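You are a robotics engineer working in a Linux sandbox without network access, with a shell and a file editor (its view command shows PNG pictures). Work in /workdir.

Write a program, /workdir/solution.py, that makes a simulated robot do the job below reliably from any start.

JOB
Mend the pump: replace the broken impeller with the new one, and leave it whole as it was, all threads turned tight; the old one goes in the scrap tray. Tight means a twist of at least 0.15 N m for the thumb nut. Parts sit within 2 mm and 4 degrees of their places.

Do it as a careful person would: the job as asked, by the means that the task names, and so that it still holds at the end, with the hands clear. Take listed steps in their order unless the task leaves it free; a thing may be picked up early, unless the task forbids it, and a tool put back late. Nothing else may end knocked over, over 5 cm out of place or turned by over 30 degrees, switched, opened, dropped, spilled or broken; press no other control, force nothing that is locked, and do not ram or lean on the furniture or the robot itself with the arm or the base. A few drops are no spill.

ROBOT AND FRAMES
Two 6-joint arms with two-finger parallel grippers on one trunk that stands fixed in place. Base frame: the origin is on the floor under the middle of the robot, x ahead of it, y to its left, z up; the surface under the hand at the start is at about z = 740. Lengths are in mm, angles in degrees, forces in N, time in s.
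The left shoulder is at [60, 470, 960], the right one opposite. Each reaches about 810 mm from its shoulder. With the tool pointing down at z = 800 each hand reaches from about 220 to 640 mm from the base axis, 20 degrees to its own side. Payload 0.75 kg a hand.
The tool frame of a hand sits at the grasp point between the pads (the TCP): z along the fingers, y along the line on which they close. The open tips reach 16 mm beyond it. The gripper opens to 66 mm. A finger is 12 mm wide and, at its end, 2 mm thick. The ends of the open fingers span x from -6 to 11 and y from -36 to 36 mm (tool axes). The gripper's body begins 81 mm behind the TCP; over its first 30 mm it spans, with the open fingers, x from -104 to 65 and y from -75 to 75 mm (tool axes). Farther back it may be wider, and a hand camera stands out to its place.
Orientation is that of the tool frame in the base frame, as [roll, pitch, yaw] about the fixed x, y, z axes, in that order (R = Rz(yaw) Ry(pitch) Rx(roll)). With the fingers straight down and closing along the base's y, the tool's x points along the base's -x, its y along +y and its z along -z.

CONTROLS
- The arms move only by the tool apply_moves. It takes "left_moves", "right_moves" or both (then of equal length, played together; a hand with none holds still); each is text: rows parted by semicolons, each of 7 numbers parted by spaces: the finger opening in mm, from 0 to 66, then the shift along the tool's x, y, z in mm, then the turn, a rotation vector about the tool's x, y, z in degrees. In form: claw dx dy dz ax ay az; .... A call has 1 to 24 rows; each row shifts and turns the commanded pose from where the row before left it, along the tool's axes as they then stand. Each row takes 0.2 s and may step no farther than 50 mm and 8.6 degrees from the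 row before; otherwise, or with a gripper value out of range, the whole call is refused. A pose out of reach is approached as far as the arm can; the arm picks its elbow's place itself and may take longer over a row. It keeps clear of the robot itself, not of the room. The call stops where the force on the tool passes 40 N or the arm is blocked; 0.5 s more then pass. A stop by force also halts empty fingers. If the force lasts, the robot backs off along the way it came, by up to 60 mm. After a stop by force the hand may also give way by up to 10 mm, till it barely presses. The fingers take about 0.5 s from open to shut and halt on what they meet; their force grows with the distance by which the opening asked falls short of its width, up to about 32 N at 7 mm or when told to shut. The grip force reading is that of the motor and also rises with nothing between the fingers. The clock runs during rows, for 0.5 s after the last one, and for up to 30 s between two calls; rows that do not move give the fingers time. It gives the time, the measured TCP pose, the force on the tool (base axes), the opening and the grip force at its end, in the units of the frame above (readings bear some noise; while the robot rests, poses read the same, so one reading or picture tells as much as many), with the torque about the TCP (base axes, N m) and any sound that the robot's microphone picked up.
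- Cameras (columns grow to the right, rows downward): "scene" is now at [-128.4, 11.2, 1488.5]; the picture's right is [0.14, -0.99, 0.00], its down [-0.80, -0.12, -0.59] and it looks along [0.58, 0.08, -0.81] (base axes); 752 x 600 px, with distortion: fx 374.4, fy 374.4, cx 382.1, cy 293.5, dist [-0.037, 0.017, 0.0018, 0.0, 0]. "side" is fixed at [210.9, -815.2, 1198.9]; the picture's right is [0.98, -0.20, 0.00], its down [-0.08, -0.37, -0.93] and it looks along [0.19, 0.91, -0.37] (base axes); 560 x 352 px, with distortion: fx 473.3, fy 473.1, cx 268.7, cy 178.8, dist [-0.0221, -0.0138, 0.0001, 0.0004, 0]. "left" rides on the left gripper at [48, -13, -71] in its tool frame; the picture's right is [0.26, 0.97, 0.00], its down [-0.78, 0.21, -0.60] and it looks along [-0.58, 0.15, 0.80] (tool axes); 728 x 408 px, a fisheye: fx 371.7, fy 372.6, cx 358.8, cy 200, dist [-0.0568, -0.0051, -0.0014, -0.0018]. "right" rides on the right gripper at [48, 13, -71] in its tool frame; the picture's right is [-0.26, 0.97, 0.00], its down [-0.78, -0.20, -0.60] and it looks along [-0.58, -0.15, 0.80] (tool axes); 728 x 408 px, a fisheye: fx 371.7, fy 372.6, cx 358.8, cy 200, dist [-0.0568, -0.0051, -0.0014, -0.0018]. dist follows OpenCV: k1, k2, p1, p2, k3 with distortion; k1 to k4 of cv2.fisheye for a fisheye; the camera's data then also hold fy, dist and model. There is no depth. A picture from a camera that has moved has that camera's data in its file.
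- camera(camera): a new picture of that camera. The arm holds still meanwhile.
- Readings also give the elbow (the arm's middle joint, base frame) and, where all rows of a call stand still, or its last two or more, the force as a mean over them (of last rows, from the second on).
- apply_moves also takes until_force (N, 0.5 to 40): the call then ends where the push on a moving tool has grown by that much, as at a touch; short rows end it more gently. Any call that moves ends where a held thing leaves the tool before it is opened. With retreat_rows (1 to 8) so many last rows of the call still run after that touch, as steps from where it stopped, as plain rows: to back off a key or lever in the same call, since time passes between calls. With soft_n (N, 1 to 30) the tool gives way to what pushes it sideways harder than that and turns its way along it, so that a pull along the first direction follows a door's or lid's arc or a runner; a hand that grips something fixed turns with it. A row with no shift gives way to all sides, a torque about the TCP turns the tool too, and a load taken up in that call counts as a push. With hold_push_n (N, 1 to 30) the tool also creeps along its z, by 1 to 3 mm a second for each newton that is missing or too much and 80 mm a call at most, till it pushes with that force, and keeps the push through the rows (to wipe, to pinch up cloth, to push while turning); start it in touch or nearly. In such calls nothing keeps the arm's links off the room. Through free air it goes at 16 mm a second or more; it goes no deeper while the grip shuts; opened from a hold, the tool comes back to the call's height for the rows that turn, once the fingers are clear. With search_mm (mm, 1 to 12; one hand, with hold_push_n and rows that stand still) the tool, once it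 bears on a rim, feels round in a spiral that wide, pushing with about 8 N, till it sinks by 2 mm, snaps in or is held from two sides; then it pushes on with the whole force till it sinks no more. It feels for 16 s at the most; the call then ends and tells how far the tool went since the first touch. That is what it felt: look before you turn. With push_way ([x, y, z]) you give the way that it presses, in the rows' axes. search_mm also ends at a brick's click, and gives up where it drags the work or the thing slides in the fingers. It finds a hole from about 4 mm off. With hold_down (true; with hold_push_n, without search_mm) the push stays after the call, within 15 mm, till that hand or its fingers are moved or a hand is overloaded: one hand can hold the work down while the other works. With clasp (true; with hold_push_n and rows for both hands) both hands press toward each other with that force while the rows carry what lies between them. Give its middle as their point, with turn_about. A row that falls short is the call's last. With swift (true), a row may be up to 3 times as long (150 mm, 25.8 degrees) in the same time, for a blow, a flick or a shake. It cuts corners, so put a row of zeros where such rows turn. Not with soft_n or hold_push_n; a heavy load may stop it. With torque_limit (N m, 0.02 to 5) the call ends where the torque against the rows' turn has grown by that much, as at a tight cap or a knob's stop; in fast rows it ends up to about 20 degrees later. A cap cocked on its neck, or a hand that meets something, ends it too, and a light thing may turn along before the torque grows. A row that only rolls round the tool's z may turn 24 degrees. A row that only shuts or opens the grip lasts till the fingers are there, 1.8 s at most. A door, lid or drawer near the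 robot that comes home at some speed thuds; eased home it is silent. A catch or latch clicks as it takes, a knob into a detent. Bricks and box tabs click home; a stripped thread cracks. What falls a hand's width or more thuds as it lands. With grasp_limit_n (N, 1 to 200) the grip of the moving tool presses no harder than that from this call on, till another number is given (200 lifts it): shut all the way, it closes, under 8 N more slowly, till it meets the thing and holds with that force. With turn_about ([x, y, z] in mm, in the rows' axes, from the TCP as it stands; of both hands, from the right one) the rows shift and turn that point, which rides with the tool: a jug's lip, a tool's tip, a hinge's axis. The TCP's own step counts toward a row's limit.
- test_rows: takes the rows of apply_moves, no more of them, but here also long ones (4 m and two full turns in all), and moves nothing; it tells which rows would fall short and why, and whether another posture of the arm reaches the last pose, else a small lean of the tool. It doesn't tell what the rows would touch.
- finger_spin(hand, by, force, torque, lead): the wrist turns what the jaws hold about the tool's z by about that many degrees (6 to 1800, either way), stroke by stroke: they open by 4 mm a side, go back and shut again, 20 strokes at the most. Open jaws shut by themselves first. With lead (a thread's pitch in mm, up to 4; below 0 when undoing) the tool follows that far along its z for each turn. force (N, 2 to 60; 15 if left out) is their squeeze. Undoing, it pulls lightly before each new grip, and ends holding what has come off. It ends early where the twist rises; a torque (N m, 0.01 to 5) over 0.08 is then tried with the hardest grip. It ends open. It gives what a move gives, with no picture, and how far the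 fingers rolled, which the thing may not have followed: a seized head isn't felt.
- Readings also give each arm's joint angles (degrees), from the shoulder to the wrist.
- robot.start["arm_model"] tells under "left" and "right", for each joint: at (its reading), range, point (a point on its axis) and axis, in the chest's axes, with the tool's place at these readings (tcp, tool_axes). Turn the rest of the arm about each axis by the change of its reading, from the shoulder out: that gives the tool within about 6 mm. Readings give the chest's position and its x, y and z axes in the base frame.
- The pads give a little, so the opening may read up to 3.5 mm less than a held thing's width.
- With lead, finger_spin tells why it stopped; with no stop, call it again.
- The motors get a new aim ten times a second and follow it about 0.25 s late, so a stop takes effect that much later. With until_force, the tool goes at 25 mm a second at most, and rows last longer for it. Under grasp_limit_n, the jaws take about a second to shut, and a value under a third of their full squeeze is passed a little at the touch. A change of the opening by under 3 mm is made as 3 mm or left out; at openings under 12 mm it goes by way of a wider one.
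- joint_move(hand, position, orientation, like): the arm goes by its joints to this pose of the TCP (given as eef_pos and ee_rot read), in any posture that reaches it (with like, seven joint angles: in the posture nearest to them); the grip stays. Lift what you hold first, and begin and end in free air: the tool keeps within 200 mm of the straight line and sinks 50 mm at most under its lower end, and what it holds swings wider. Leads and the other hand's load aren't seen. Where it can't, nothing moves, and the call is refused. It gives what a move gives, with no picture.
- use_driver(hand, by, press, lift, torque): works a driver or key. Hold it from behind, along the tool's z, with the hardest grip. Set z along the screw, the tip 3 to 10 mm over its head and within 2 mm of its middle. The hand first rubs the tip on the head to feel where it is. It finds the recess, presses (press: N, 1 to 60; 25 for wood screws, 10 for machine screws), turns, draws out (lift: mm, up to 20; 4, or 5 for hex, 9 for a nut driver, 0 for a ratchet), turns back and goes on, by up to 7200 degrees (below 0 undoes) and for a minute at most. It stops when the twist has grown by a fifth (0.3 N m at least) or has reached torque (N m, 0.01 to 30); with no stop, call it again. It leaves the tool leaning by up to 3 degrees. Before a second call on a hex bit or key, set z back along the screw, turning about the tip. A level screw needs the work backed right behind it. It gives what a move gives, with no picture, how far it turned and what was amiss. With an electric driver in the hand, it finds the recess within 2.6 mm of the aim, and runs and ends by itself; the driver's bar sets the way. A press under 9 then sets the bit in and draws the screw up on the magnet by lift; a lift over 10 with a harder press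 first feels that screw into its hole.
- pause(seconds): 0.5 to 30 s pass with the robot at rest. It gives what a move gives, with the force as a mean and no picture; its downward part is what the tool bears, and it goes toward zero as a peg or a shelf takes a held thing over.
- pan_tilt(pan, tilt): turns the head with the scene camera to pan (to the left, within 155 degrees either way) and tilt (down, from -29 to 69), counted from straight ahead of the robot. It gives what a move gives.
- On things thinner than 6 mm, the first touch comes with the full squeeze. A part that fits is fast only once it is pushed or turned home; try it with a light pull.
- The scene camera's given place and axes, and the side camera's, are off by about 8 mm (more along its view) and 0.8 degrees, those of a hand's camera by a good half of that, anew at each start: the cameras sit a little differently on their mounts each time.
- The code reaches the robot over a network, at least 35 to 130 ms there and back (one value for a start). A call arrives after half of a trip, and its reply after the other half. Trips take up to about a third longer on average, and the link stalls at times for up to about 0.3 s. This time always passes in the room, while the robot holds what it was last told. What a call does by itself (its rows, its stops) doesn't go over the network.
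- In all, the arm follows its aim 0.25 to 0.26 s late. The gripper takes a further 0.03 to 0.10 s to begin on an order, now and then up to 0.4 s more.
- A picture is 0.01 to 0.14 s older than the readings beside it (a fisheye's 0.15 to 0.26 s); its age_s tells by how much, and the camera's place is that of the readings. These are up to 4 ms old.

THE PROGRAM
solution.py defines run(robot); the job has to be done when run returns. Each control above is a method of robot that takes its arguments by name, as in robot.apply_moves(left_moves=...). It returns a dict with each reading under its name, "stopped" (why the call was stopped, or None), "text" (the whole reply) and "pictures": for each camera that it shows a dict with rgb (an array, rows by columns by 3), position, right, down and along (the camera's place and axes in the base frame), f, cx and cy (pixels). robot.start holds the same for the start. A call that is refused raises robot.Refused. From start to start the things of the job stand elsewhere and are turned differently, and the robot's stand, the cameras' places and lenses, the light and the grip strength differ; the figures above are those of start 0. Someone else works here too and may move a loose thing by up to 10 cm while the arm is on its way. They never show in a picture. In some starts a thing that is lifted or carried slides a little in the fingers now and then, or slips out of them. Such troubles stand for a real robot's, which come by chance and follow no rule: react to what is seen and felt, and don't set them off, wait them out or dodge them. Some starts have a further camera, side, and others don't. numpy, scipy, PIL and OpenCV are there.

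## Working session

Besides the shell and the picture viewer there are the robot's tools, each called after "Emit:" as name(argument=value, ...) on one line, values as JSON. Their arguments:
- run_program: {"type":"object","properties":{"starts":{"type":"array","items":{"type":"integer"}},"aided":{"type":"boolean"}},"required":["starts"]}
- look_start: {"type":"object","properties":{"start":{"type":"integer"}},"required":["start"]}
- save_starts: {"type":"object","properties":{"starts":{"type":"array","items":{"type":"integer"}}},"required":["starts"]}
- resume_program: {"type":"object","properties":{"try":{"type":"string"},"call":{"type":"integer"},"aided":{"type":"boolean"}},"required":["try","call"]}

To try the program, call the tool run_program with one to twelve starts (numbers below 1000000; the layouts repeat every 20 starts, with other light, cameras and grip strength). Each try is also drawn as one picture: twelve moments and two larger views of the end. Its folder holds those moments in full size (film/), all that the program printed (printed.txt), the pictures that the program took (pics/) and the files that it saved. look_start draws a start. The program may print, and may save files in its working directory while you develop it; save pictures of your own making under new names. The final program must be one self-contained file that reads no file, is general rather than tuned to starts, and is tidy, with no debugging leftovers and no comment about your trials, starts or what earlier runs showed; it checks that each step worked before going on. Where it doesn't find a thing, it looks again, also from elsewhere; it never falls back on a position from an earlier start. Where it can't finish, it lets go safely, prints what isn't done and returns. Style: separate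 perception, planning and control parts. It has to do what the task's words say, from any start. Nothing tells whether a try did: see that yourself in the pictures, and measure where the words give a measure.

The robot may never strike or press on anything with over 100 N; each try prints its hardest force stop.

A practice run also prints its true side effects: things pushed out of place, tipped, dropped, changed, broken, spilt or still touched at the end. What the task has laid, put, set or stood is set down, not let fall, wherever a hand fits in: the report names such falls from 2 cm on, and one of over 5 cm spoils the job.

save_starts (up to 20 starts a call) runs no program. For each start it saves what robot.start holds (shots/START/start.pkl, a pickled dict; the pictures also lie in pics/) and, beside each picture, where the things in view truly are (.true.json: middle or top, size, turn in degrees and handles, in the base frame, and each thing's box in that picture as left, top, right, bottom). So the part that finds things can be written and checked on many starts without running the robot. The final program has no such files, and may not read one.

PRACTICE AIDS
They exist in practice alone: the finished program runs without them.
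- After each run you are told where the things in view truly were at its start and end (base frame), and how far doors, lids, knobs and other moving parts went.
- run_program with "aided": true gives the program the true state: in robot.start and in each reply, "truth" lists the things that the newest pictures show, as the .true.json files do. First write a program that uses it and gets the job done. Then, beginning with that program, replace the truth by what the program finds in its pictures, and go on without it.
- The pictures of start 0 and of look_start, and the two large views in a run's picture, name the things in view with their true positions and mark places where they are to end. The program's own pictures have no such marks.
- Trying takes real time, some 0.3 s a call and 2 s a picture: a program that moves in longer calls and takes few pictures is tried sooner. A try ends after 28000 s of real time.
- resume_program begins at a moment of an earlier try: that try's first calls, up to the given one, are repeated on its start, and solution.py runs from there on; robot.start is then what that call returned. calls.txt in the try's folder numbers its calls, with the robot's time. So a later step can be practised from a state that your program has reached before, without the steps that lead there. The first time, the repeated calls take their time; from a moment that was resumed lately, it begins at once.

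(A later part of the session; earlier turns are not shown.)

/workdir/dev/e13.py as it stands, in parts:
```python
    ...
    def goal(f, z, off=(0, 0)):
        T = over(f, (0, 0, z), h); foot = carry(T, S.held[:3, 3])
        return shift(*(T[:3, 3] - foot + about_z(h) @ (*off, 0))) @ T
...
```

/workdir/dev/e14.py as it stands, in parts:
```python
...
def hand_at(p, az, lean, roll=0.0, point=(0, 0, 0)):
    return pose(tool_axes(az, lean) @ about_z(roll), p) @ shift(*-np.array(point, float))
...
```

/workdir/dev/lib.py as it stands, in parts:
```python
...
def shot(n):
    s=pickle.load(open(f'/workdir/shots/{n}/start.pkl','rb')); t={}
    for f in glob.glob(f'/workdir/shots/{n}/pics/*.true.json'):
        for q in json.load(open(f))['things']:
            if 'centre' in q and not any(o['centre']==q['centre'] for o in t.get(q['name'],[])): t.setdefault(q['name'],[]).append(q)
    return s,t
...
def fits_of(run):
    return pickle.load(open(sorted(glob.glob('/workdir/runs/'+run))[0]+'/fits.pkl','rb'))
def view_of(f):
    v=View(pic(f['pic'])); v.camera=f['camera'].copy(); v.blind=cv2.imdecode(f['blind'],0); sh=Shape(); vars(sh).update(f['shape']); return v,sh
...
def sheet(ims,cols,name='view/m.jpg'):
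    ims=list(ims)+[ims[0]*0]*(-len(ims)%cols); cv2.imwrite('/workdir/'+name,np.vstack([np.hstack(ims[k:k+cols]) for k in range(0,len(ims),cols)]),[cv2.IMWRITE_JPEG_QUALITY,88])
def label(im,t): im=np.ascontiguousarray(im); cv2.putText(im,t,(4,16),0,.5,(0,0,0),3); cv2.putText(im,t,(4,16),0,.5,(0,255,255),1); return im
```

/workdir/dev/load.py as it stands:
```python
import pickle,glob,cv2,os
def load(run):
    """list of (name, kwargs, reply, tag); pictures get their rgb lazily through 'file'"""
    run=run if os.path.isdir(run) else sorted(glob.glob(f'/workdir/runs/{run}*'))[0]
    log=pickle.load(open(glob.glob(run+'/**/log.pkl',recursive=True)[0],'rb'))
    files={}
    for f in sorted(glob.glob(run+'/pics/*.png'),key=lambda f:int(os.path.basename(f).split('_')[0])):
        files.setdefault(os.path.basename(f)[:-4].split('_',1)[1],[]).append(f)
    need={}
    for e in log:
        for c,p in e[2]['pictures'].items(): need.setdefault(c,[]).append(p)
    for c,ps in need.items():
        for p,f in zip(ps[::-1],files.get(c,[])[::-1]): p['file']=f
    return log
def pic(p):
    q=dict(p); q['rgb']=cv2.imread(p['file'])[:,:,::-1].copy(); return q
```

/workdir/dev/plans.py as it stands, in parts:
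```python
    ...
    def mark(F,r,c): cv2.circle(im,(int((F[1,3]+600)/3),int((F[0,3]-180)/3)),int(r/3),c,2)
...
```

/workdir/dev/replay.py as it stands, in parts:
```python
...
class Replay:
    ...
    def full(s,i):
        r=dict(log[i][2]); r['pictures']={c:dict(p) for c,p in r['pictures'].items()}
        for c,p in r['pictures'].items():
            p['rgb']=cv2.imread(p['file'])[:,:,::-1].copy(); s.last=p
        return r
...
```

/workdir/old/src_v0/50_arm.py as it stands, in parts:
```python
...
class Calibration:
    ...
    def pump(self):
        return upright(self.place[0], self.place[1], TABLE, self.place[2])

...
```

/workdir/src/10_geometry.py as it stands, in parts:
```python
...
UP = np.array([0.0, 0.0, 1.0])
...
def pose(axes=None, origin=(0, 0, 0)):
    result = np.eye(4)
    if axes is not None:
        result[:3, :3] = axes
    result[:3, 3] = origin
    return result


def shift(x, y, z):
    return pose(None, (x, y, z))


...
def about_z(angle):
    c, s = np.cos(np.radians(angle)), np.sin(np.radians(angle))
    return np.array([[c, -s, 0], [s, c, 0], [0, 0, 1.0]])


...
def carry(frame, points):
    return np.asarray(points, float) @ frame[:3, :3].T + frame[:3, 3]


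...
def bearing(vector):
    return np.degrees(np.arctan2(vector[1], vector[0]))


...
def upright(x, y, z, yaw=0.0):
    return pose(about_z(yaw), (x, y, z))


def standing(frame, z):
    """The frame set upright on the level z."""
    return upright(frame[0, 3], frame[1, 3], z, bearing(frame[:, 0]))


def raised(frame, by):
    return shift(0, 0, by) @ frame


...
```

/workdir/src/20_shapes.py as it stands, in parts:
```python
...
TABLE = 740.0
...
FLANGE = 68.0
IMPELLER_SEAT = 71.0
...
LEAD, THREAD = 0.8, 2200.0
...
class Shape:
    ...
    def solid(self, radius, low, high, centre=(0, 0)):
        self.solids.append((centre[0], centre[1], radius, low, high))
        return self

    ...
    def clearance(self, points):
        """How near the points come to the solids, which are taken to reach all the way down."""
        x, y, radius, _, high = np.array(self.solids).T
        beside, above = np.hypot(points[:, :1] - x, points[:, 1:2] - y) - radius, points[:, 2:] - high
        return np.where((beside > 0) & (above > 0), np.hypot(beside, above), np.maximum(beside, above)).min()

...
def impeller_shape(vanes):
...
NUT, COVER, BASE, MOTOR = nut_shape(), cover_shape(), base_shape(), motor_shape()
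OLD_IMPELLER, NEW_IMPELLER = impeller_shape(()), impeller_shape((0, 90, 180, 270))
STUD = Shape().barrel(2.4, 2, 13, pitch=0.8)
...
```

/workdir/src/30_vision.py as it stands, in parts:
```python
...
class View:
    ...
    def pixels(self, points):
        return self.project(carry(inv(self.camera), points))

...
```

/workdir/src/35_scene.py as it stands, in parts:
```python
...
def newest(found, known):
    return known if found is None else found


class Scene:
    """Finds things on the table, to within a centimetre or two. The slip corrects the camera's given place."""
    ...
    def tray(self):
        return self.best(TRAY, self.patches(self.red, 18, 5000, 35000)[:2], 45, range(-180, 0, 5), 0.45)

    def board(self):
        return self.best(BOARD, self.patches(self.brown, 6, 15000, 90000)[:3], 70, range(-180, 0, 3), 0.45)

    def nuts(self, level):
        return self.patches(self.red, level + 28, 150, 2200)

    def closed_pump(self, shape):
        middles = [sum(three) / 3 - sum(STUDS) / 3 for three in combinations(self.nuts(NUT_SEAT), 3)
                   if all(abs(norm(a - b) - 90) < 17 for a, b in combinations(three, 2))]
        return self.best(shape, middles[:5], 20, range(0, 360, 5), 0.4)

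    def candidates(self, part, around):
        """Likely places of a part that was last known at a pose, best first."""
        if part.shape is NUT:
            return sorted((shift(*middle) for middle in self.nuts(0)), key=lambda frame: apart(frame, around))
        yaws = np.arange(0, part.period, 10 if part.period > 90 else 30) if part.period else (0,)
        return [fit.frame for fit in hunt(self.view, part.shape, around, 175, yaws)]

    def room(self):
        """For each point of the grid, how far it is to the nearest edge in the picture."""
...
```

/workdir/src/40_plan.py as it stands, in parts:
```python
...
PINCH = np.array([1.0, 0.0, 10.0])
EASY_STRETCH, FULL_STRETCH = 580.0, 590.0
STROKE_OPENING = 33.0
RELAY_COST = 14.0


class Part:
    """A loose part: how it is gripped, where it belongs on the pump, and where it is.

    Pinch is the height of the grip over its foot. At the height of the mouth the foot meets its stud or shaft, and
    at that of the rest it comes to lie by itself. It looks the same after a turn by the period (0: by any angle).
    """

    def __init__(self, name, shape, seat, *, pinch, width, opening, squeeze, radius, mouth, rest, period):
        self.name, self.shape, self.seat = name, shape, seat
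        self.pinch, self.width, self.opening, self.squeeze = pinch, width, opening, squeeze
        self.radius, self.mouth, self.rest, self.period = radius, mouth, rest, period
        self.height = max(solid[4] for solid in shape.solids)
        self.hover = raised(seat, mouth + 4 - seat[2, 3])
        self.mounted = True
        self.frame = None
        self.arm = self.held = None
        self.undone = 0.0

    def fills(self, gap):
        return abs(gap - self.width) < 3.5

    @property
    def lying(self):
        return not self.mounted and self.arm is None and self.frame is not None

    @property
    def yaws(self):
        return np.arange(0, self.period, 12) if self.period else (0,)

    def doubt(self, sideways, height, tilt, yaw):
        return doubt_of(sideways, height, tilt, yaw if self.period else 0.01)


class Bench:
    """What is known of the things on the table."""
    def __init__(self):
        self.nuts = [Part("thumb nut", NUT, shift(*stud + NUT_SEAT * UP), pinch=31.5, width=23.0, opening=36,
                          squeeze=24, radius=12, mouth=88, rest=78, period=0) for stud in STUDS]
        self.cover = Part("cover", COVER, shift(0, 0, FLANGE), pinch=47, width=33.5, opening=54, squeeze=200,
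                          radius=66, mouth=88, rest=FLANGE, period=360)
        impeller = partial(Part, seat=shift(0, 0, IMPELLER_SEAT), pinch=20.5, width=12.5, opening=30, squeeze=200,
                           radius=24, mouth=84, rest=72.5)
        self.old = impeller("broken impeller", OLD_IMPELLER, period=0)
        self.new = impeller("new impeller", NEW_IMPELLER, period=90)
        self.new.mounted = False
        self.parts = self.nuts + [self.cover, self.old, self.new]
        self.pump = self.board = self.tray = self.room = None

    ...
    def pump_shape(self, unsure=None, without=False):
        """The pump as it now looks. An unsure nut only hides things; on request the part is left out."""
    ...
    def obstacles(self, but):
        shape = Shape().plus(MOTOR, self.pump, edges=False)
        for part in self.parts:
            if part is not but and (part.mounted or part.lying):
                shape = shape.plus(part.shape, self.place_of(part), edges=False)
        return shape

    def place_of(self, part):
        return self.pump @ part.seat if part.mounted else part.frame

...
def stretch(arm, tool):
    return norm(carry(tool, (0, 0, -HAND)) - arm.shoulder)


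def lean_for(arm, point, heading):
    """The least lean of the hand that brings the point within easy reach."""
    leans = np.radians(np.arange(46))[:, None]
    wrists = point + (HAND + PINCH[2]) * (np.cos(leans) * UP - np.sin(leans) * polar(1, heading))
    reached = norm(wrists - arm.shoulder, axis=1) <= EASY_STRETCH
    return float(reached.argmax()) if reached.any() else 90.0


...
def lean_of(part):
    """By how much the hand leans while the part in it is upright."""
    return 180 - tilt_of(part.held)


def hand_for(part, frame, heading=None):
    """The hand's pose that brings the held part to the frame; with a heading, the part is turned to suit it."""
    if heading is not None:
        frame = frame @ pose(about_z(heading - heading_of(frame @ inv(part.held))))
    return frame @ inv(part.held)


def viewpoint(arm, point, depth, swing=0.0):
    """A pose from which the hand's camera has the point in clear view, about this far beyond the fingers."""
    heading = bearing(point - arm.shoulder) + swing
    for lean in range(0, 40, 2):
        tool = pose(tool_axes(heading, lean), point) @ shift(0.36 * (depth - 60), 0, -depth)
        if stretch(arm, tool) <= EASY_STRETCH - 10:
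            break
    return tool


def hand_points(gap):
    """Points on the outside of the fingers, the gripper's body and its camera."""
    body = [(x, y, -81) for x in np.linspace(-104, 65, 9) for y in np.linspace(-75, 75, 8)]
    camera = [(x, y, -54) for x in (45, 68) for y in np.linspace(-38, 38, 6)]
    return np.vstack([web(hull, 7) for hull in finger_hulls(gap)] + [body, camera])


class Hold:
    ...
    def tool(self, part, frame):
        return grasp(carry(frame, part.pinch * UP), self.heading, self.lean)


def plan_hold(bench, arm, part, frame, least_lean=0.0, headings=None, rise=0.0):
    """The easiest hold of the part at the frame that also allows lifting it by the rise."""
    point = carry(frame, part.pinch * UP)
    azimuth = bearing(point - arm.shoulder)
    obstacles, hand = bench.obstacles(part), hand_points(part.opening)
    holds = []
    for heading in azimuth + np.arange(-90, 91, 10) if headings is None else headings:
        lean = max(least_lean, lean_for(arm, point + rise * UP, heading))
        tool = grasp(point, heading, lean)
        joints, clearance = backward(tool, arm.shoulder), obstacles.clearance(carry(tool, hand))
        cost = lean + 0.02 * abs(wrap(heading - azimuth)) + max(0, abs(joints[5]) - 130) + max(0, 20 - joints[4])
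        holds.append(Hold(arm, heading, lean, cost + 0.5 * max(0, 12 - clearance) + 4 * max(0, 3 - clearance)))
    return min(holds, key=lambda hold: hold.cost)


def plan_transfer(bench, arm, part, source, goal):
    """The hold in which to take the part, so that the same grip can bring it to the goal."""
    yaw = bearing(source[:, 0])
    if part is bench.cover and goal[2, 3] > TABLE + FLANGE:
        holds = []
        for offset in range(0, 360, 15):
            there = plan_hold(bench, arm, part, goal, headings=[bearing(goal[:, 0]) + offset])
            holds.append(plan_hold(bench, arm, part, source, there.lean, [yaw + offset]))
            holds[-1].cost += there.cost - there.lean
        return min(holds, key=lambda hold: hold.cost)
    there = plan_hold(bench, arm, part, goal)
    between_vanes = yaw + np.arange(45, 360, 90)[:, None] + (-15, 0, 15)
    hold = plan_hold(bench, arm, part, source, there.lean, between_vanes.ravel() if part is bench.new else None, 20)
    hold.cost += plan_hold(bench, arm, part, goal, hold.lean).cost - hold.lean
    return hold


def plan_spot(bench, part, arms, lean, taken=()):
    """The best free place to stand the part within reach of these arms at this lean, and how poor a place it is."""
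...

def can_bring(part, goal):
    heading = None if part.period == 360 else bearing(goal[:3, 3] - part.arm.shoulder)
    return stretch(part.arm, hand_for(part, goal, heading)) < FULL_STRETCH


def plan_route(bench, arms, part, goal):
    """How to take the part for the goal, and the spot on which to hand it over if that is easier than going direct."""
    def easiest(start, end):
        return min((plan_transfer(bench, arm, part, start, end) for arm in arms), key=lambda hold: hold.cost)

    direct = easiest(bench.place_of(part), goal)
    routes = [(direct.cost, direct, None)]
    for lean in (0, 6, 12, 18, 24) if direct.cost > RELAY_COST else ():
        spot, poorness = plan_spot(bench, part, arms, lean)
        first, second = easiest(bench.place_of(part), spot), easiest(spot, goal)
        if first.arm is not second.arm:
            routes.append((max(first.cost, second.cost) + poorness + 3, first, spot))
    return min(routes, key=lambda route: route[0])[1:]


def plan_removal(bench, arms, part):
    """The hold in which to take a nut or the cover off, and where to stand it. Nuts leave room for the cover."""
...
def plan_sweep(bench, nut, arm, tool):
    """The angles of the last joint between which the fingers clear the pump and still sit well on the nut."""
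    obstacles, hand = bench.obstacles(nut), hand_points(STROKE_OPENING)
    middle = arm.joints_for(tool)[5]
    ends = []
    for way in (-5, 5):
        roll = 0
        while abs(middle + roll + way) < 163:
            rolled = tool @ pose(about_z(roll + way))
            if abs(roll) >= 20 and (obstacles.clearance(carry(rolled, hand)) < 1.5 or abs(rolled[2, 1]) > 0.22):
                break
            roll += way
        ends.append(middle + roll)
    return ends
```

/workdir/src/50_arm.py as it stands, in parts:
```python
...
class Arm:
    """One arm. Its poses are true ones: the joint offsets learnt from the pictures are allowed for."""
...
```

```bash
cd /workdir && cat dev/lib.py | head -80; for s in 0 1 2 3 6 8 10; do grep -n "sight_mounted> broken" runs/036_start$s/dev.txt | head -1 | cut -c1-120; done
```

```text
import glob,pickle,json,sys,os
sys.path.insert(0,'/workdir/dev')
exec(''.join(open(f).read() for f in sorted(glob.glob('/workdir/src/*.py'))))
from load import *
np.set_printoptions(precision=2, suppress=True, linewidth=200)
def shot(n):
    s=pickle.load(open(f'/workdir/shots/{n}/start.pkl','rb')); t={}
    for f in glob.glob(f'/workdir/shots/{n}/pics/*.true.json'):
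        for q in json.load(open(f))['things']:
            if 'centre' in q and not any(o['centre']==q['centre'] for o in t.get(q['name'],[])): t.setdefault(q['name'],[]).append(q)
    return s,t
def overlay(view, items, sc=2):
    im = cv2.resize(view.rgb[:, :, ::-1], None, fx=sc, fy=sc, interpolation=cv2.INTER_CUBIC)
    for k, (shape, frame) in enumerate(items):
        P, px, n = view.outline(shape, frame)
        for p in px[view.shows(px)]:
            q = (p + .5) * sc - .5
            cv2.circle(im, (int(q[0] * 16), int(q[1] * 16)), 16, [(0, 255, 0), (255, 255, 0), (0, 255, 255)][k % 3], -1, cv2.LINE_AA, 4)
    return im
def fits_of(run):
    return pickle.load(open(sorted(glob.glob('/workdir/runs/'+run))[0]+'/fits.pkl','rb'))
def view_of(f):
    v=View(pic(f['pic'])); v.camera=f['camera'].copy(); v.blind=cv2.imdecode(f['blind'],0); sh=Shape(); vars(sh).update(f['shape']); return v,sh
def crop(v,im,F,w=130,h=110,sc=2):
    c=(v.pixels(carry(F,(0,0,12)))*sc).astype(int); im=cv2.copyMakeBorder(im,400,400,400,400,0); return im[c[1]+400-h*sc:c[1]+400+h*sc,c[0]+400-w*sc:c[0]+400+w*sc]
def sheet(ims,cols,name='view/m.jpg'):
    ims=list(ims)+[ims[0]*0]*(-len(ims)%cols); cv2.imwrite('/workdir/'+name,np.vstack([np.hstack(ims[k:k+cols]) for k in range(0,len(ims),cols)]),[cv2.IMWRITE_JPEG_QUALITY,88])
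def label(im,t): im=np.ascontiguousarray(im); cv2.putText(im,t,(4,16),0,.5,(0,0,0),3); cv2.putText(im,t,(4,16),0,.5,(0,255,255),1); return im
151: 348  530    sight_mounted> broken impeller [ 0.  -0.   0.  -0.1  0.1  0. ] true [333, 5, 822] y-75 t0
172: 386  572    sight_mounted> broken impeller [ 0.  -0.1  0.2  0.   0.  -0. ] true [314, 11, 822] y-71 t0
462: 990 1224    sight_mounted> broken impeller [ 0.1 -0.2  0.4  0.   0.   0. ] true [466, -81, 822] y-75 t0
188: 427  606    sight_mounted> broken impeller [ 0.2 -0.2  0.3  0.1  0.2 -0. ] true [417, -97, 822] y-117 t0
152: 351  524    sight_mounted> broken impeller [ 0.1 -0.1  0.2  0.   0.1 -0. ] true [368, 69, 822] y-71 t0
204: 486  752    sight_mounted> broken impeller [ 0. -0. -0. -0. -0.  0.] true [329, -41, 822] y-100 t0
302: 696  931    sight_mounted> broken impeller [ 0.2 -0.1  0.2  0.1 -0.   0. ] true [455, 19, 822] y-109 t0
```

```bash
cd /workdir && cat > /tmp/a.py <<'E'
import sys; sys.path.insert(0,'/workdir/dev')
from lib import *
ims=[]
for s,c in ((0,348),(1,386),(2,990),(3,427),(6,351),(8,486),(10,696)):
    fs=[f for f in fits_of(f'036_start{s}') if f['tag']=='pump' and f['call']<=c] if 'call' in fits_of(f'036_start{s}')[0] else None
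    if fs is None: print(fits_of(f'036_start{s}')[0].keys()); break
    f=fs[-1]; v,sh=view_of(f); P=f['frame']
    # rectified top view at vane height
    g=np.stack(np.meshgrid(np.arange(-30,30,.2),np.arange(30,-30,-.2)),-1); pts=np.concatenate([g,np.full(g.shape[:2]+(1,),84.)],-1)
    px=v.pixels(carry(P,pts)).astype(np.float32); ims.append(label(cv2.remap(v.rgb[:,:,::-1],px[...,0],px[...,1],cv2.INTER_CUBIC),str(s)))
sheet(ims,4)
E
python3 /tmp/a.py
```

```text
(no output)
```

View /workdir/view/m.jpg

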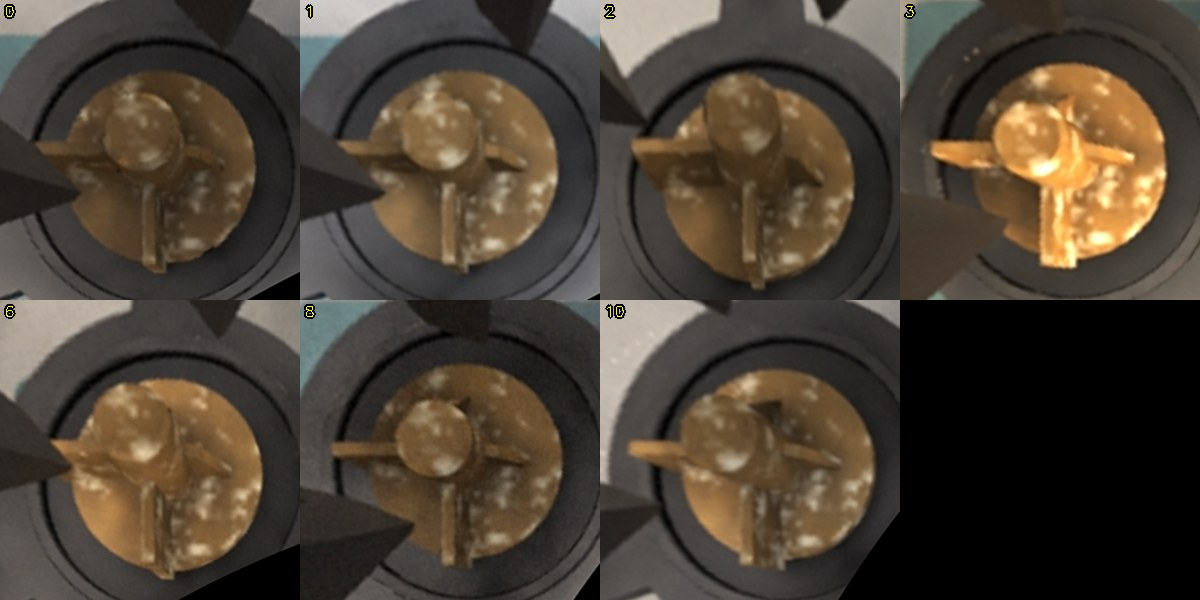

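```bash
cd /workdir && cat > /tmp/a.py <<'E'
import pickle,glob,numpy as np
for s in (0,1,2,3,6,8,10):
    L=pickle.load(open(f'runs/036_start{s}/log.pkl','rb'))
    g=[(r[k+'_finger_force']) for n,kw,r,_ in L for k in ('left','right') if k+'_finger_force' in r]
    print(s,'max grip',np.percentile(g,99), [ (i,{k:v for k,v in r.items() if 'hear' in k or 'sound' in k}) for i,(n,kw,r,_) in enumerate(L) if 'heard' in r.get('text','')][:6])
r=[r for n,kw,r,_ in L if 'heard' in r.get('text','')][-1]; print(r.keys()); print(r['text'][:900])
E
python3 /tmp/a.py; cat dev/plans.py; cat dev/mock.py | head -70
```

```text
0 max grip 32.3 [(354, {'heard': 'pop'})]
1 max grip 33.3 [(395, {'heard': 'pop'}), (477, {'heard': 'snap'}), (479, {'heard': 'pop'})]
2 max grip 33.3 [(996, {'heard': 'pop'}), (1216, {'heard': 'snap'})]
3 max grip 33.4 [(433, {'heard': 'pop'})]
6 max grip 33.6 [(360, {'heard': 'pop'}), (519, {'heard': 'snap'}), (527, {'heard': 'pop'})]
8 max grip 33.45899999999999 [(492, {'heard': 'pop'})]
10 max grip 33.3 [(702, {'heard': 'pop'}), (837, {'heard': 'snap'})]
dict_keys(['stopped', 'text', 'time', 'left_eef_pos', 'left_ee_rot', 'left_force', 'left_torque', 'left_finger_gap', 'left_finger_force', 'left_joint angles', 'left_elbow', 'right_eef_pos', 'right_ee_rot', 'right_force', 'right_torque', 'right_finger_gap', 'right_finger_force', 'right_joint angles', 'right_elbow', "left joints allow a turn about the tool's z of", 'chest position', 'chest axes', 'head pan, tilt', 'heard', 'stopped in row 17 (left hand)', 'truth', 'pictures'])
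time: 1090.8
left_eef_pos: [452.2, 13.7, 842.6]
left_ee_rot: [-179.1, 9.7, 134.8]
left_force: [-7.1, 8.2, -1.6]
left_torque: [0.06, -0.02, -0.02]
left_finger_gap: 12.9
left_finger_force: 33.3
left_joint angles: [49.2, 52.2, 0.0, 48.8, 0.3, 69.3, 3.8]
left_elbow: [239.0, 262.9, 1096.9]
right_eef_pos: [338.3, -409.3, 1028.5]
right_ee_rot: [-177.2, 2.7, -177.8]
right_force: [-0.1, -0.4, -0.3]
right_torque: [-0.01, 0.01, -0.02]
right_finger_gap: 30.4
right_finger_force: 0.1
right_joint angles: [14.6, -15.0, 0.0, 112.2, -3.3, 80.8, 12.9]
right_elbow: [41.0, -475.0, 1265.0]
left joints allow a turn about the tool's z of: [180.0, -170.0]
chest position: [0.0, -0.1, 960.1]
chest axes: [[1.0, 0.0, 0.0], [0.0, 1.0, 0.0], [0.0, 0.0, 1.0]]
head pan, tilt: [-5.2, 53.3]
heard: snap
stopped in row 17 (left hand): the force on the tool changed by as much as was asked; the commanded pose now lies on the 
import sys,time,types; sys.path.insert(0,'/workdir/dev')
from lib import *
ims=[]
for n in range(20):
    s,t=shot(n); rb=types.SimpleNamespace(start=s); arms=[Arm(rb,'left'),Arm(rb,'right')]
    B=Bench(); S=Scene(s['pictures']['scene'],(0,0,0)); B.pump=S.closed_pump(B.pump_shape()); B.board=S.board(); B.tray=newest(S.tray(),upright(540,-260,TABLE,-90)); B.room=S.room(); o=''; t0=time.time()
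    B.new.frame=standing(S.candidates(B.new,raised(B.board,6))[0],TABLE+6)
    im=S.view.sample(S.view.rgb,S.ground)[...,::-1].copy(); im[B.room==0]//=2
    def mark(F,r,c): cv2.circle(im,(int((F[1,3]+600)/3),int((F[0,3]-180)/3)),int(r/3),c,2)
    for p in B.nuts+[B.cover]:
        h,sp=plan_removal(B,arms,p); sf=plan_spot(B,p,[h.arm],h.lean)[1]; p.mounted=False; p.frame=sp; mark(sp,p.radius,(0,255,0) if h.arm.side=='left' else (255,128,0)); o+=' %s%2.0f/%2.0f'%(h.arm.side[0],h.lean,sf)
    for p,goal in ((B.old,plan_scrap_spot(B,arms)),(B.new,B.pump@B.new.hover)):
        o+=' |'
        for k in range(3):
            h,sp=plan_route(B,arms,p,goal); o+=' %s%2.0f/%2.0f'%(h.arm.side[0],h.lean,h.cost); p.mounted=False
            if sp is None: break
            p.frame=sp; mark(sp,24,(0,255,255) if p is B.new else (255,0,255))
        p.frame=goal
    B.new.mounted=True; o+=' |'
    for p in [B.cover]+B.nuts:
        h,sp=plan_route(B,arms,p,B.pump@p.hover); o+=' %s%2.0f/%2.0f%s'%(h.arm.side[0],h.lean,h.cost,'' if sp is None else 'R'); p.mounted=True
    print('%2d'%n,o,'%.0fs'%(time.time()-t0)); ims.append(im[::-1,::-1][30:,50:370])
cv2.imwrite('view/m.jpg',np.vstack([np.hstack(ims[k:k+5]) for k in range(0,20,5)]))
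"""Dry run with an ideal arm and mocked perception, to catch plain errors."""
import sys; sys.path.insert(0,'/workdir/dev')
exec(open('/workdir/dev/lib.py').read())
exec(open('/workdir/dev/trace.py').read())
s,t=shot(int(sys.argv[1]))
class Fake:
    class Refused(Exception): pass
    def __init__(f):
        f.start=s; f.r={k:v for k,v in s.items() if k!='pictures'}; f.r.update(stopped=None,text='',time=0)
        f.T={a:pose(Rotation.from_euler('xyz',s[a+'_ee_rot'],degrees=True).as_matrix(),s[a+'_eef_pos']) for a in('left','right')}
        f.M={a:inv(f.T[a])@View(s['pictures'][a]).camera for a in f.T}
    def rep(f,dt):
        for a,T in f.T.items(): f.r[a+'_eef_pos']=T[:3,3].copy(); f.r[a+'_ee_rot']=Rotation.from_matrix(T[:3,:3]).as_euler('xyz',degrees=True)
        f.r['time']+=dt; return dict(f.r)
    def apply_moves(f,**k):
        a='left' if 'left_moves' in k else 'right'; rows=np.array([[float(x) for x in r.split()] for r in k[a+'_moves'].split(';')])
        for r in rows:
            assert norm(r[1:4])<=50 and (norm(r[4:])<=8.6 or abs(r[6])<=24)
            if not ('until_force' in k or _T.stuck): f.T[a]=f.T[a]@step(r[1:])
        _T.stuck=max(0,_T.stuck-1) if 'until_force' not in k else 2
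        f.r[a+'_finger_gap']=rows[-1][0] or _T.width; f.r[a+'_torque']=f.T[a][:3,2]*(0.4 if rows[-1][0]==0 else .1)
        sh=np.array([60,470 if a=='left' else -470,960.]); j=backward(f.T[a],sh); d=norm(carry(f.T[a],(0,0,-HAND))-sh)
        if d>596 or j[4]<12 or abs(j[5])>172: say('LIMIT',d,j)
        return f.rep(.5+.2*len(rows))
    def joint_move(f,hand,position,orientation,like): f.T[hand]=pose(Rotation.from_euler('xyz',orientation,degrees=True).as_matrix(),position); return f.rep(.9)
    def pause(f,seconds): return f.rep(seconds)
    def pan_tilt(f,**k): return f.rep(1)
    def camera(f,camera):
        p=dict(s['pictures'][camera])
        if camera!='scene': C=f.T[camera]@f.M[camera]; p.update(position=C[:3,3],right=C[:3,0],down=C[:3,1],along=C[:3,2])
        return {'pictures':{camera:p}}
_T.stuck=0; _T.width=23
ok=lambda F:Fit(F,.9,100,np.eye(6)*.1)
see_pump=lambda v,sh,e:ok(e); see_standing=lambda v,p,e,r:ok(e); see_held=lambda v,p,t:ok(t@p.held); find_fingers=lambda v,t,g:ok(t)
locate=lambda v,sh,e,d,*a:ok(e); Eyes.sight_tray=lambda j,a:True
_take=Hands.take
def take(j,p,h):
    _T.width=p.width; r=_take(j,p,h); return r
Hands.take=take
_st=Hands.strokes
def st(j,n,w): _T.width=23; return _st(j,n,w)
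Hands.strokes=st
Hands.height_of=lambda j,p: min(p.seat[2,3],(inv(j.bench.pump)@p.arm.tool@p.held)[2,3])
if 'scrap tray' not in t: Scene.tray=lambda s:upright(540,-260,TABLE,-90)
run(Fake(),'/tmp/mock.txt',False); print(_T.robot.now,len(_T.robot.log),sum(e[0]=='camera' for e in _T.robot.log))
```

```bash
cd /workdir && cp -r src /tmp/src_036 && python3 - <<'E'
import re
def sub(f,a,b,n=1):
    s=open(f).read(); assert s.count(a)>=1,(f,a); open(f,'w').write(s.replace(a,b) if n==0 else s.replace(a,b,n))
P='src/40_plan.py'
sub('src/20_shapes.py','impeller_shape(()), ','impeller_shape((180, 270)), ')
sub(P,'''EASY_STRETCH, FULL_STRETCH = 580.0, 590.0
STROKE_OPENING = 33.0
RELAY_COST = 14.0
''','''STEADY_STRETCH, EASY_STRETCH, FULL_STRETCH = 570.0, 580.0, 590.0
STROKE_OPENING = 33.0
RELAY_COST = 10.0
''')
sub(P,'''    Pinch is the height of the grip over its foot. At the height of the mouth the foot meets its stud or shaft, and
    at that of the rest it comes to lie by itself. It looks the same after a turn by the period (0: by any angle).
    """

    def __init__(self, name, shape, seat, *, pinch, width, opening, squeeze, radius, mouth, rest, period):
        self.name, self.shape, self.seat = name, shape, seat
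        self.pinch, self.width, self.opening, self.squeeze = pinch, width, opening, squeeze
        self.radius, self.mouth, self.rest, self.period = radius, mouth, rest, period
        self.height = max(solid[4] for solid in shape.solids)
        self.hover = raised(seat, mouth + 4 - seat[2, 3])
''','''    Pinch is the height of the grip over its foot, and the slants are the hand's headings at which the fingers fit.
    At the height of the mouth the foot meets its stud or shaft, and at that of the rest it comes to lie by itself.
    It looks the same after a turn by the period (0: by any angle).
    """

    def __init__(self, name, shape, seat, *, pinch, width, opening, squeeze, radius, mouth, rest, period, slants=None):
        self.name, self.shape, self.seat = name, shape, seat
        self.pinch, self.width, self.opening, self.squeeze, self.slants = pinch, width, opening, squeeze, slants
        self.radius, self.mouth, self.rest, self.period = radius, mouth, rest, period
        self.height = max(solid[4] for solid in shape.solids)
        self.hover = raised(seat, mouth + 5 - seat[2, 3])
''')
sub(P,'''    @property
    def yaws(self):''','''    @property
    def slid(self):
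        """Whether it has slid far down between the fingers."""
        return self.pinch - carry(inv(self.held), PINCH)[2] < -4.5

    @property
    def rise(self):
        """How far a nut stands above its seat, going by the turns that it was given."""
        return np.clip(self.undone, 0, THREAD) * LEAD / 360

    @property
    def yaws(self):''')
sub(P,'''        impeller = partial(Part, seat=shift(0, 0, IMPELLER_SEAT), pinch=20.5, width=12.5, opening=30, squeeze=200,
                           radius=24, mouth=84, rest=72.5)
        self.old = impeller("broken impeller", OLD_IMPELLER, period=0)
        self.new = impeller("new impeller", NEW_IMPELLER, period=90)
''','''        impeller = partial(Part, seat=shift(0, 0, IMPELLER_SEAT), squeeze=200, radius=24, mouth=84, rest=72.5)
        self.old = impeller("broken impeller", OLD_IMPELLER, pinch=21, width=12.5, opening=30, period=360,
                            slants=[slant for slant in range(0, 360, 15) if slant % 90])
        self.new = impeller("new impeller", NEW_IMPELLER, pinch=10, width=45, opening=58, period=90,
                            slants=range(0, 360, 90))
''')
sub(P,'''def lean_for(arm, point, heading):
    """The least lean of the hand that brings the point within easy reach."""''','''def lean_for(arm, point, heading, reach):
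    """The least lean of the hand that brings the point within reach."""''')
sub(P,'axis=1) <= EASY_STRETCH\n','axis=1) <= reach\n')
sub(P,'if stretch(arm, tool) <= EASY_STRETCH - 10:','if stretch(arm, tool) <= STEADY_STRETCH:')
sub(P,'headings=None, rise=0.0):','headings=None, rise=0.0, reach=EASY_STRETCH):')
sub(P,'point + rise * UP, heading))','point + rise * UP, heading, reach))')
sub(P,'''    between_vanes = yaw + np.arange(45, 360, 90)[:, None] + (-15, 0, 15)
    hold = plan_hold(bench, arm, part, source, there.lean, between_vanes.ravel() if part is bench.new else None, 20)
''','''    hold = plan_hold(bench, arm, part, source, there.lean, yaw + np.array(part.slants) if part.slants else None, 20)
''')
sub(P,'''def can_bring(part, goal):
    heading = None if part.period == 360 else bearing(goal[:3, 3] - part.arm.shoulder)
    return stretch(part.arm, hand_for(part, goal, heading)) < FULL_STRETCH
''','''def hand_at(bench, part, goal):
    """The hand's pose that brings the held part to the goal. Only the cover has to be turned right on the pump."""
    if part is bench.cover and goal[2, 3] > TABLE + FLANGE:
        return hand_for(part, goal)
    return hand_for(part, goal, plan_hold(bench, part.arm, part, goal, lean_of(part)).heading)
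''')
sub(P,'''    """How to take the part for the goal, and the spot on which to hand it over if that is easier than going direct."""''','''    """How to take the part for the goal, and a spot on which to take it anew if that is easier than going direct."""''')
sub(P,'''        if first.arm is not second.arm:
            routes.append((max(first.cost, second.cost) + poorness + 3, first, spot))
''','''        routes.append((max(second.cost + 0.25 * first.cost, 0.6 * first.cost) + poorness + 4, first, spot))
''')
sub(P,'< 1.5 or abs','< 4.5 or abs')
E
cat >> dev/plans.py <<'E'
E
python3 - <<'E'
s=open('/workdir/dev/plans.py').read()
s=s.replace("    for p in B.nuts+[B.cover]:\n        h,sp=plan_removal","""    for p in B.nuts:
        h=min((plan_hold(B,a,p,B.place_of(p),reach=STEADY_STRETCH) for a in arms),key=lambda h:h.cost); lo,hi=plan_sweep(B,p,h.arm,h.tool(p,B.place_of(p))); o+=' %s%2.0f:%3.0f'%(h.arm.side[0],h.lean,hi-lo)
    o+=' |'
    for p in B.nuts+[B.cover]:
        h,sp=plan_removal""",1)
s=s.replace("p.frame=sp; mark(sp,24,","p.frame=sp@pose(about_z(bearing(sp[:3,3]-h.arm.shoulder))); mark(sp,24,")
open('/workdir/dev/plans.py','w').write(s)
E
cd /workdir && time python3 dev/plans.py
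```

```text
 0  l 0: 60 l 0:100 r 0:100 | l 0/ 1 l 0/ 1 r 0/ 1 r 0/ 1 | r 0/ 0 | l 0/ 0 | r 0/ 2 l 0/ 0 l 0/ 0 r 0/ 0 7s
 1  l 0: 65 l 0:100 r 0: 95 | l 0/ 1 l 0/ 1 r 0/ 1 l 0/ 1 | r 0/ 0 | l 0/ 1 | l 0/ 1 l 0/ 0 l 0/ 0 r 0/ 0 6s
 2  r14: 50 r 3: 40 r 0:100 | r12/ 1 r 1/ 1 r 0/ 1 r 0/ 1 | r13/13 | l28/30 | r 0/ 2 r12/12 r 1/ 1 r 0/ 0 15s
 3  r 0: 65 r 0: 65 r 0:100 | r 0/ 1 r 0/ 1 r 0/ 1 r 0/ 1 | r 0/ 0 | l 0/ 1 r 9/10 | r 0/ 3 r 0/ 1 r 0/ 0 r 0/ 0 9s
 4  r14: 55 l 5:320 r 0:100 | r10/ 1 r 2/ 1 r 0/ 1 l18/ 8 | r 0/ 0 | l16/16 | l18/19 r10/10 r 2/ 2 r 0/ 0 12s
 5  r 4: 40 r14: 50 r 0:100 | r 3/ 1 r10/ 1 r 0/ 1 r 0/ 1 | r 0/ 0 | l 0/ 1 r 0/ 1 | r 0/ 2 r 3/ 3 r10/10 r 0/ 0 9s
 6  l 0: 60 l 0:100 l 0: 65 | l 0/ 1 l 0/ 1 l 0/ 1 l 0/ 1 | l 8/ 8 r 0/ 0 | l 0/ 2 | l 0/ 1 l 0/ 0 l 0/ 0 l 0/ 0 12s
 7  r10: 55 l 3:110 r 0:100 | r 7/ 1 l 1/ 1 r 0/ 1 r 0/ 1 | r 0/ 0 | l 0/ 1 r 0/ 1 | r 0/ 2 r 7/ 7 l 1/ 1 r 0/ 0 13s
 8  r 0: 65 l 0:100 r 0:100 | r 0/ 1 r 0/ 1 r 0/ 1 l 3/ 1 | r 0/ 0 | l 1/ 1 | l 4/ 6 r 0/ 0 r 0/ 0 r 0/ 0 10s
 9  r 0: 60 r 0: 60 r 0:100 | r 0/ 1 r 0/ 1 r 0/ 1 r 0/ 1 | r 0/ 0 | l16/17 | r 0/ 2 r 0/ 0 r 0/ 0 r 0/ 0 9s
10  l22: 55 l 0:100 r 3:105 | l19/ 1 l 0/ 1 r 1/ 1 r16/ 1 | l 7/ 7 r 0/ 0 | l 6/ 7 | r16/18 l19/19 l 0/ 0 r 1/ 1 18s
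11  r22: 55 r 0:100 r 6:160 | r20/ 1 r 0/ 1 r 4/ 1 r 7/ 1 | r 6/ 6 | l 0/ 0 r 5/ 6 | r 7/ 8 r20/20 r 0/ 0 r 4/ 4 13s
12  r 0: 60 r 0: 65 r 0: 95 | r 0/ 1 r 0/ 1 r 0/ 1 r 0/ 2 | r 0/ 0 | l 0/ 1 r11/11 | r 0/ 2 r 0/ 0 r 0/ 0 r 0/ 0 11s
13  l13: 50 l 0: 95 l 0: 95 | l11/ 1 l 0/ 1 l 0/ 1 l 0/ 1 | l 0/ 0 r 4/ 4 | l 0/ 0 | l 0/ 2 l11/11 l 0/ 0 l 0/ 0 17s
14  l12: 55 l 0:100 l 2: 65 | l 9/ 1 l 0/ 1 l 0/ 1 l10/ 3 | r18/18 | l 0/ 1 | l 6/ 8 l 9/ 9 l 0/ 0 l 0/ 0 16s
15  l16: 70 l 0:100 r 9:325 | l10/ 1 l 0/ 1 r 6/ 1 l 8/ 1 | l 7/ 7 r 0/ 0 | l 6/ 7 | l 8/ 9 l10/10 l 0/ 0 r 6/ 6 15s
16  r 5: 60 r 0:100 r 0:100 | r 3/ 1 r 0/ 1 r 0/ 1 r 0/ 2 | r 0/ 0 | l 0/ 1 r 0/ 2 | r 0/ 2 r 3/ 3 r 0/ 0 r 0/ 0 11s
17  r 7: 60 l 0: 95 r 0:100 | r 5/ 1 l 0/ 1 r 0/ 1 r 0/ 1 | r 0/ 0 | l 5/ 6 | r 0/ 1 r 5/ 5 l 0/ 0 r 0/ 0 7s
18  l 0: 65 l 0: 95 l 0: 65 | l 0/ 1 l 0/ 1 l 0/ 1 l 0/ 1 | l 0/ 1 r 0/ 0 | l 0/ 1 | l 0/ 2 l 0/ 0 l 0/ 0 l 0/ 0 11s
19  l 0: 65 l 0:100 r 0:100 | l 0/ 1 l 0/ 1 r 0/ 1 l 0/ 1 | r 0/ 0 | l 0/ 0 | l 0/ 1 l 0/ 0 l 0/ 0 r 0/ 0 9s
real	4m34.153s
user	4m32.769s
sys	0m1.380s
```

```bash
cd /workdir && cat > /tmp/a.py <<'E'
import sys,time,types; sys.path.insert(0,'/workdir/dev')
from lib import *
for n in (0,2,9):
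    s,t=shot(n); rb=types.SimpleNamespace(start=s); arms=[Arm(rb,'left'),Arm(rb,'right')]
    B=Bench(); S=Scene(s['pictures']['scene'],(0,0,0)); B.pump=S.closed_pump(B.pump_shape()); B.board=S.board(); B.tray=newest(S.tray(),upright(540,-260,TABLE,-90)); B.room=S.room()
    B.new.frame=standing(S.candidates(B.new,raised(B.board,6))[0],TABLE+6)
    if n==0:
      for p in B.nuts[:2]:
        h=min((plan_hold(B,a,p,B.place_of(p),reach=STEADY_STRETCH) for a in arms),key=lambda h:h.cost); T=h.tool(p,B.place_of(p))
        for g in (33,31): print(g,np.round([B.obstacles(p).clearance(carry(T@pose(about_z(r)),hand_points(g))) for r in range(-180,180,15)],1))
      continue
    for p in B.nuts+[B.cover]:
        h,sp=plan_removal(B,arms,p); p.mounted=False; p.frame=sp; print(sp[:3,3])
    B.old.mounted=False; goal=B.pump@B.new.hover; print('pump',B.pump[:3,3],'new',B.new.frame[:3,3])
    for lean in (0,6,12,18,24):
        sp,poor=plan_spot(B,B.new,arms,lean); e=lambda a,b:min((plan_transfer(B,arm,B.new,a,b) for arm in arms),key=lambda h:h.cost)
        f,g=e(B.new.frame,sp),e(sp,goal); print(lean,sp[:3,3],round(poor,1),f.arm.side,f.lean,round(f.cost),g.arm.side,g.lean,round(g.cost))
E
time python3 /tmp/a.py
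```

```text
33 [17.5 14.4 10.4  7.3  4.5  3.4  3.3  3.3  3.3  3.3  5.4  8.6 12.1  8.5  5.3  3.3  3.3  3.3  3.3  3.4  4.6  7.4 10.5 14.6]
31 [16.7 14.4 10.5  7.6  5.   3.7  3.5  3.3  3.3  3.5  5.6  8.6 11.8  8.5  5.4  3.4  3.3  3.3  3.5  3.7  5.1  7.7 10.7 14.5]
33 [ 8.   4.7  3.3  2.8  2.6  3.3  3.3  3.3  5.2  8.4 12.  15.9 13.7  9.8  6.7  3.8  3.2  3.3  3.3  2.5  3.3  3.6  6.8  9.9]
31 [ 7.9  4.7  3.3  3.2  3.2  3.3  3.3  3.5  5.6  8.5 12.  15.6 13.6  9.9  7.1  4.2  3.3  3.3  3.3  2.8  3.3  3.7  6.8  9.6]
[ 426. -288.  740.]
[ 570. -288.  740.]
[ 474. -324.  740.]
[ 498. -234.  740.]
pump [460.82 -72.19 740.  ] new [504.71 207.87 746.  ]
0 [420.  18. 740.] 81.5 left 0.0 0 left 28.0 29
6 [420.  18. 740.] 56.8 left 0.0 0 left 28.0 29
12 [420.  18. 740.] 45.4 left 0.0 0 left 28.0 29
18 [420.  18. 740.] 45.4 left 0.0 0 left 28.0 29
24 [444.  66. 746.] 36.6 left 0.0 0 left 28.0 29
[ 516. -144.  740.]
[ 306. -300.  740.]
[ 384. -318.  740.]
[ 360. -228.  740.]
pump [383.48 -69.77 740.  ] new [453.41 181.32 746.  ]
0 [306.  12. 740.] 29.4 left 0.0 1 right 0.0 1
6 [306.  12. 740.] 29.4 left 0.0 1 right 0.0 1
12 [384.  72. 746.] 27.5 left 0.0 1 left 16.0 17
18 [390.  78. 746.] 7.5 left 0.0 1 left 16.0 17
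24 [510.  -6. 740.] 0.7 left 21.0 22 left 32.0 33
real	0m29.148s
user	0m28.904s
sys	0m0.432s
```

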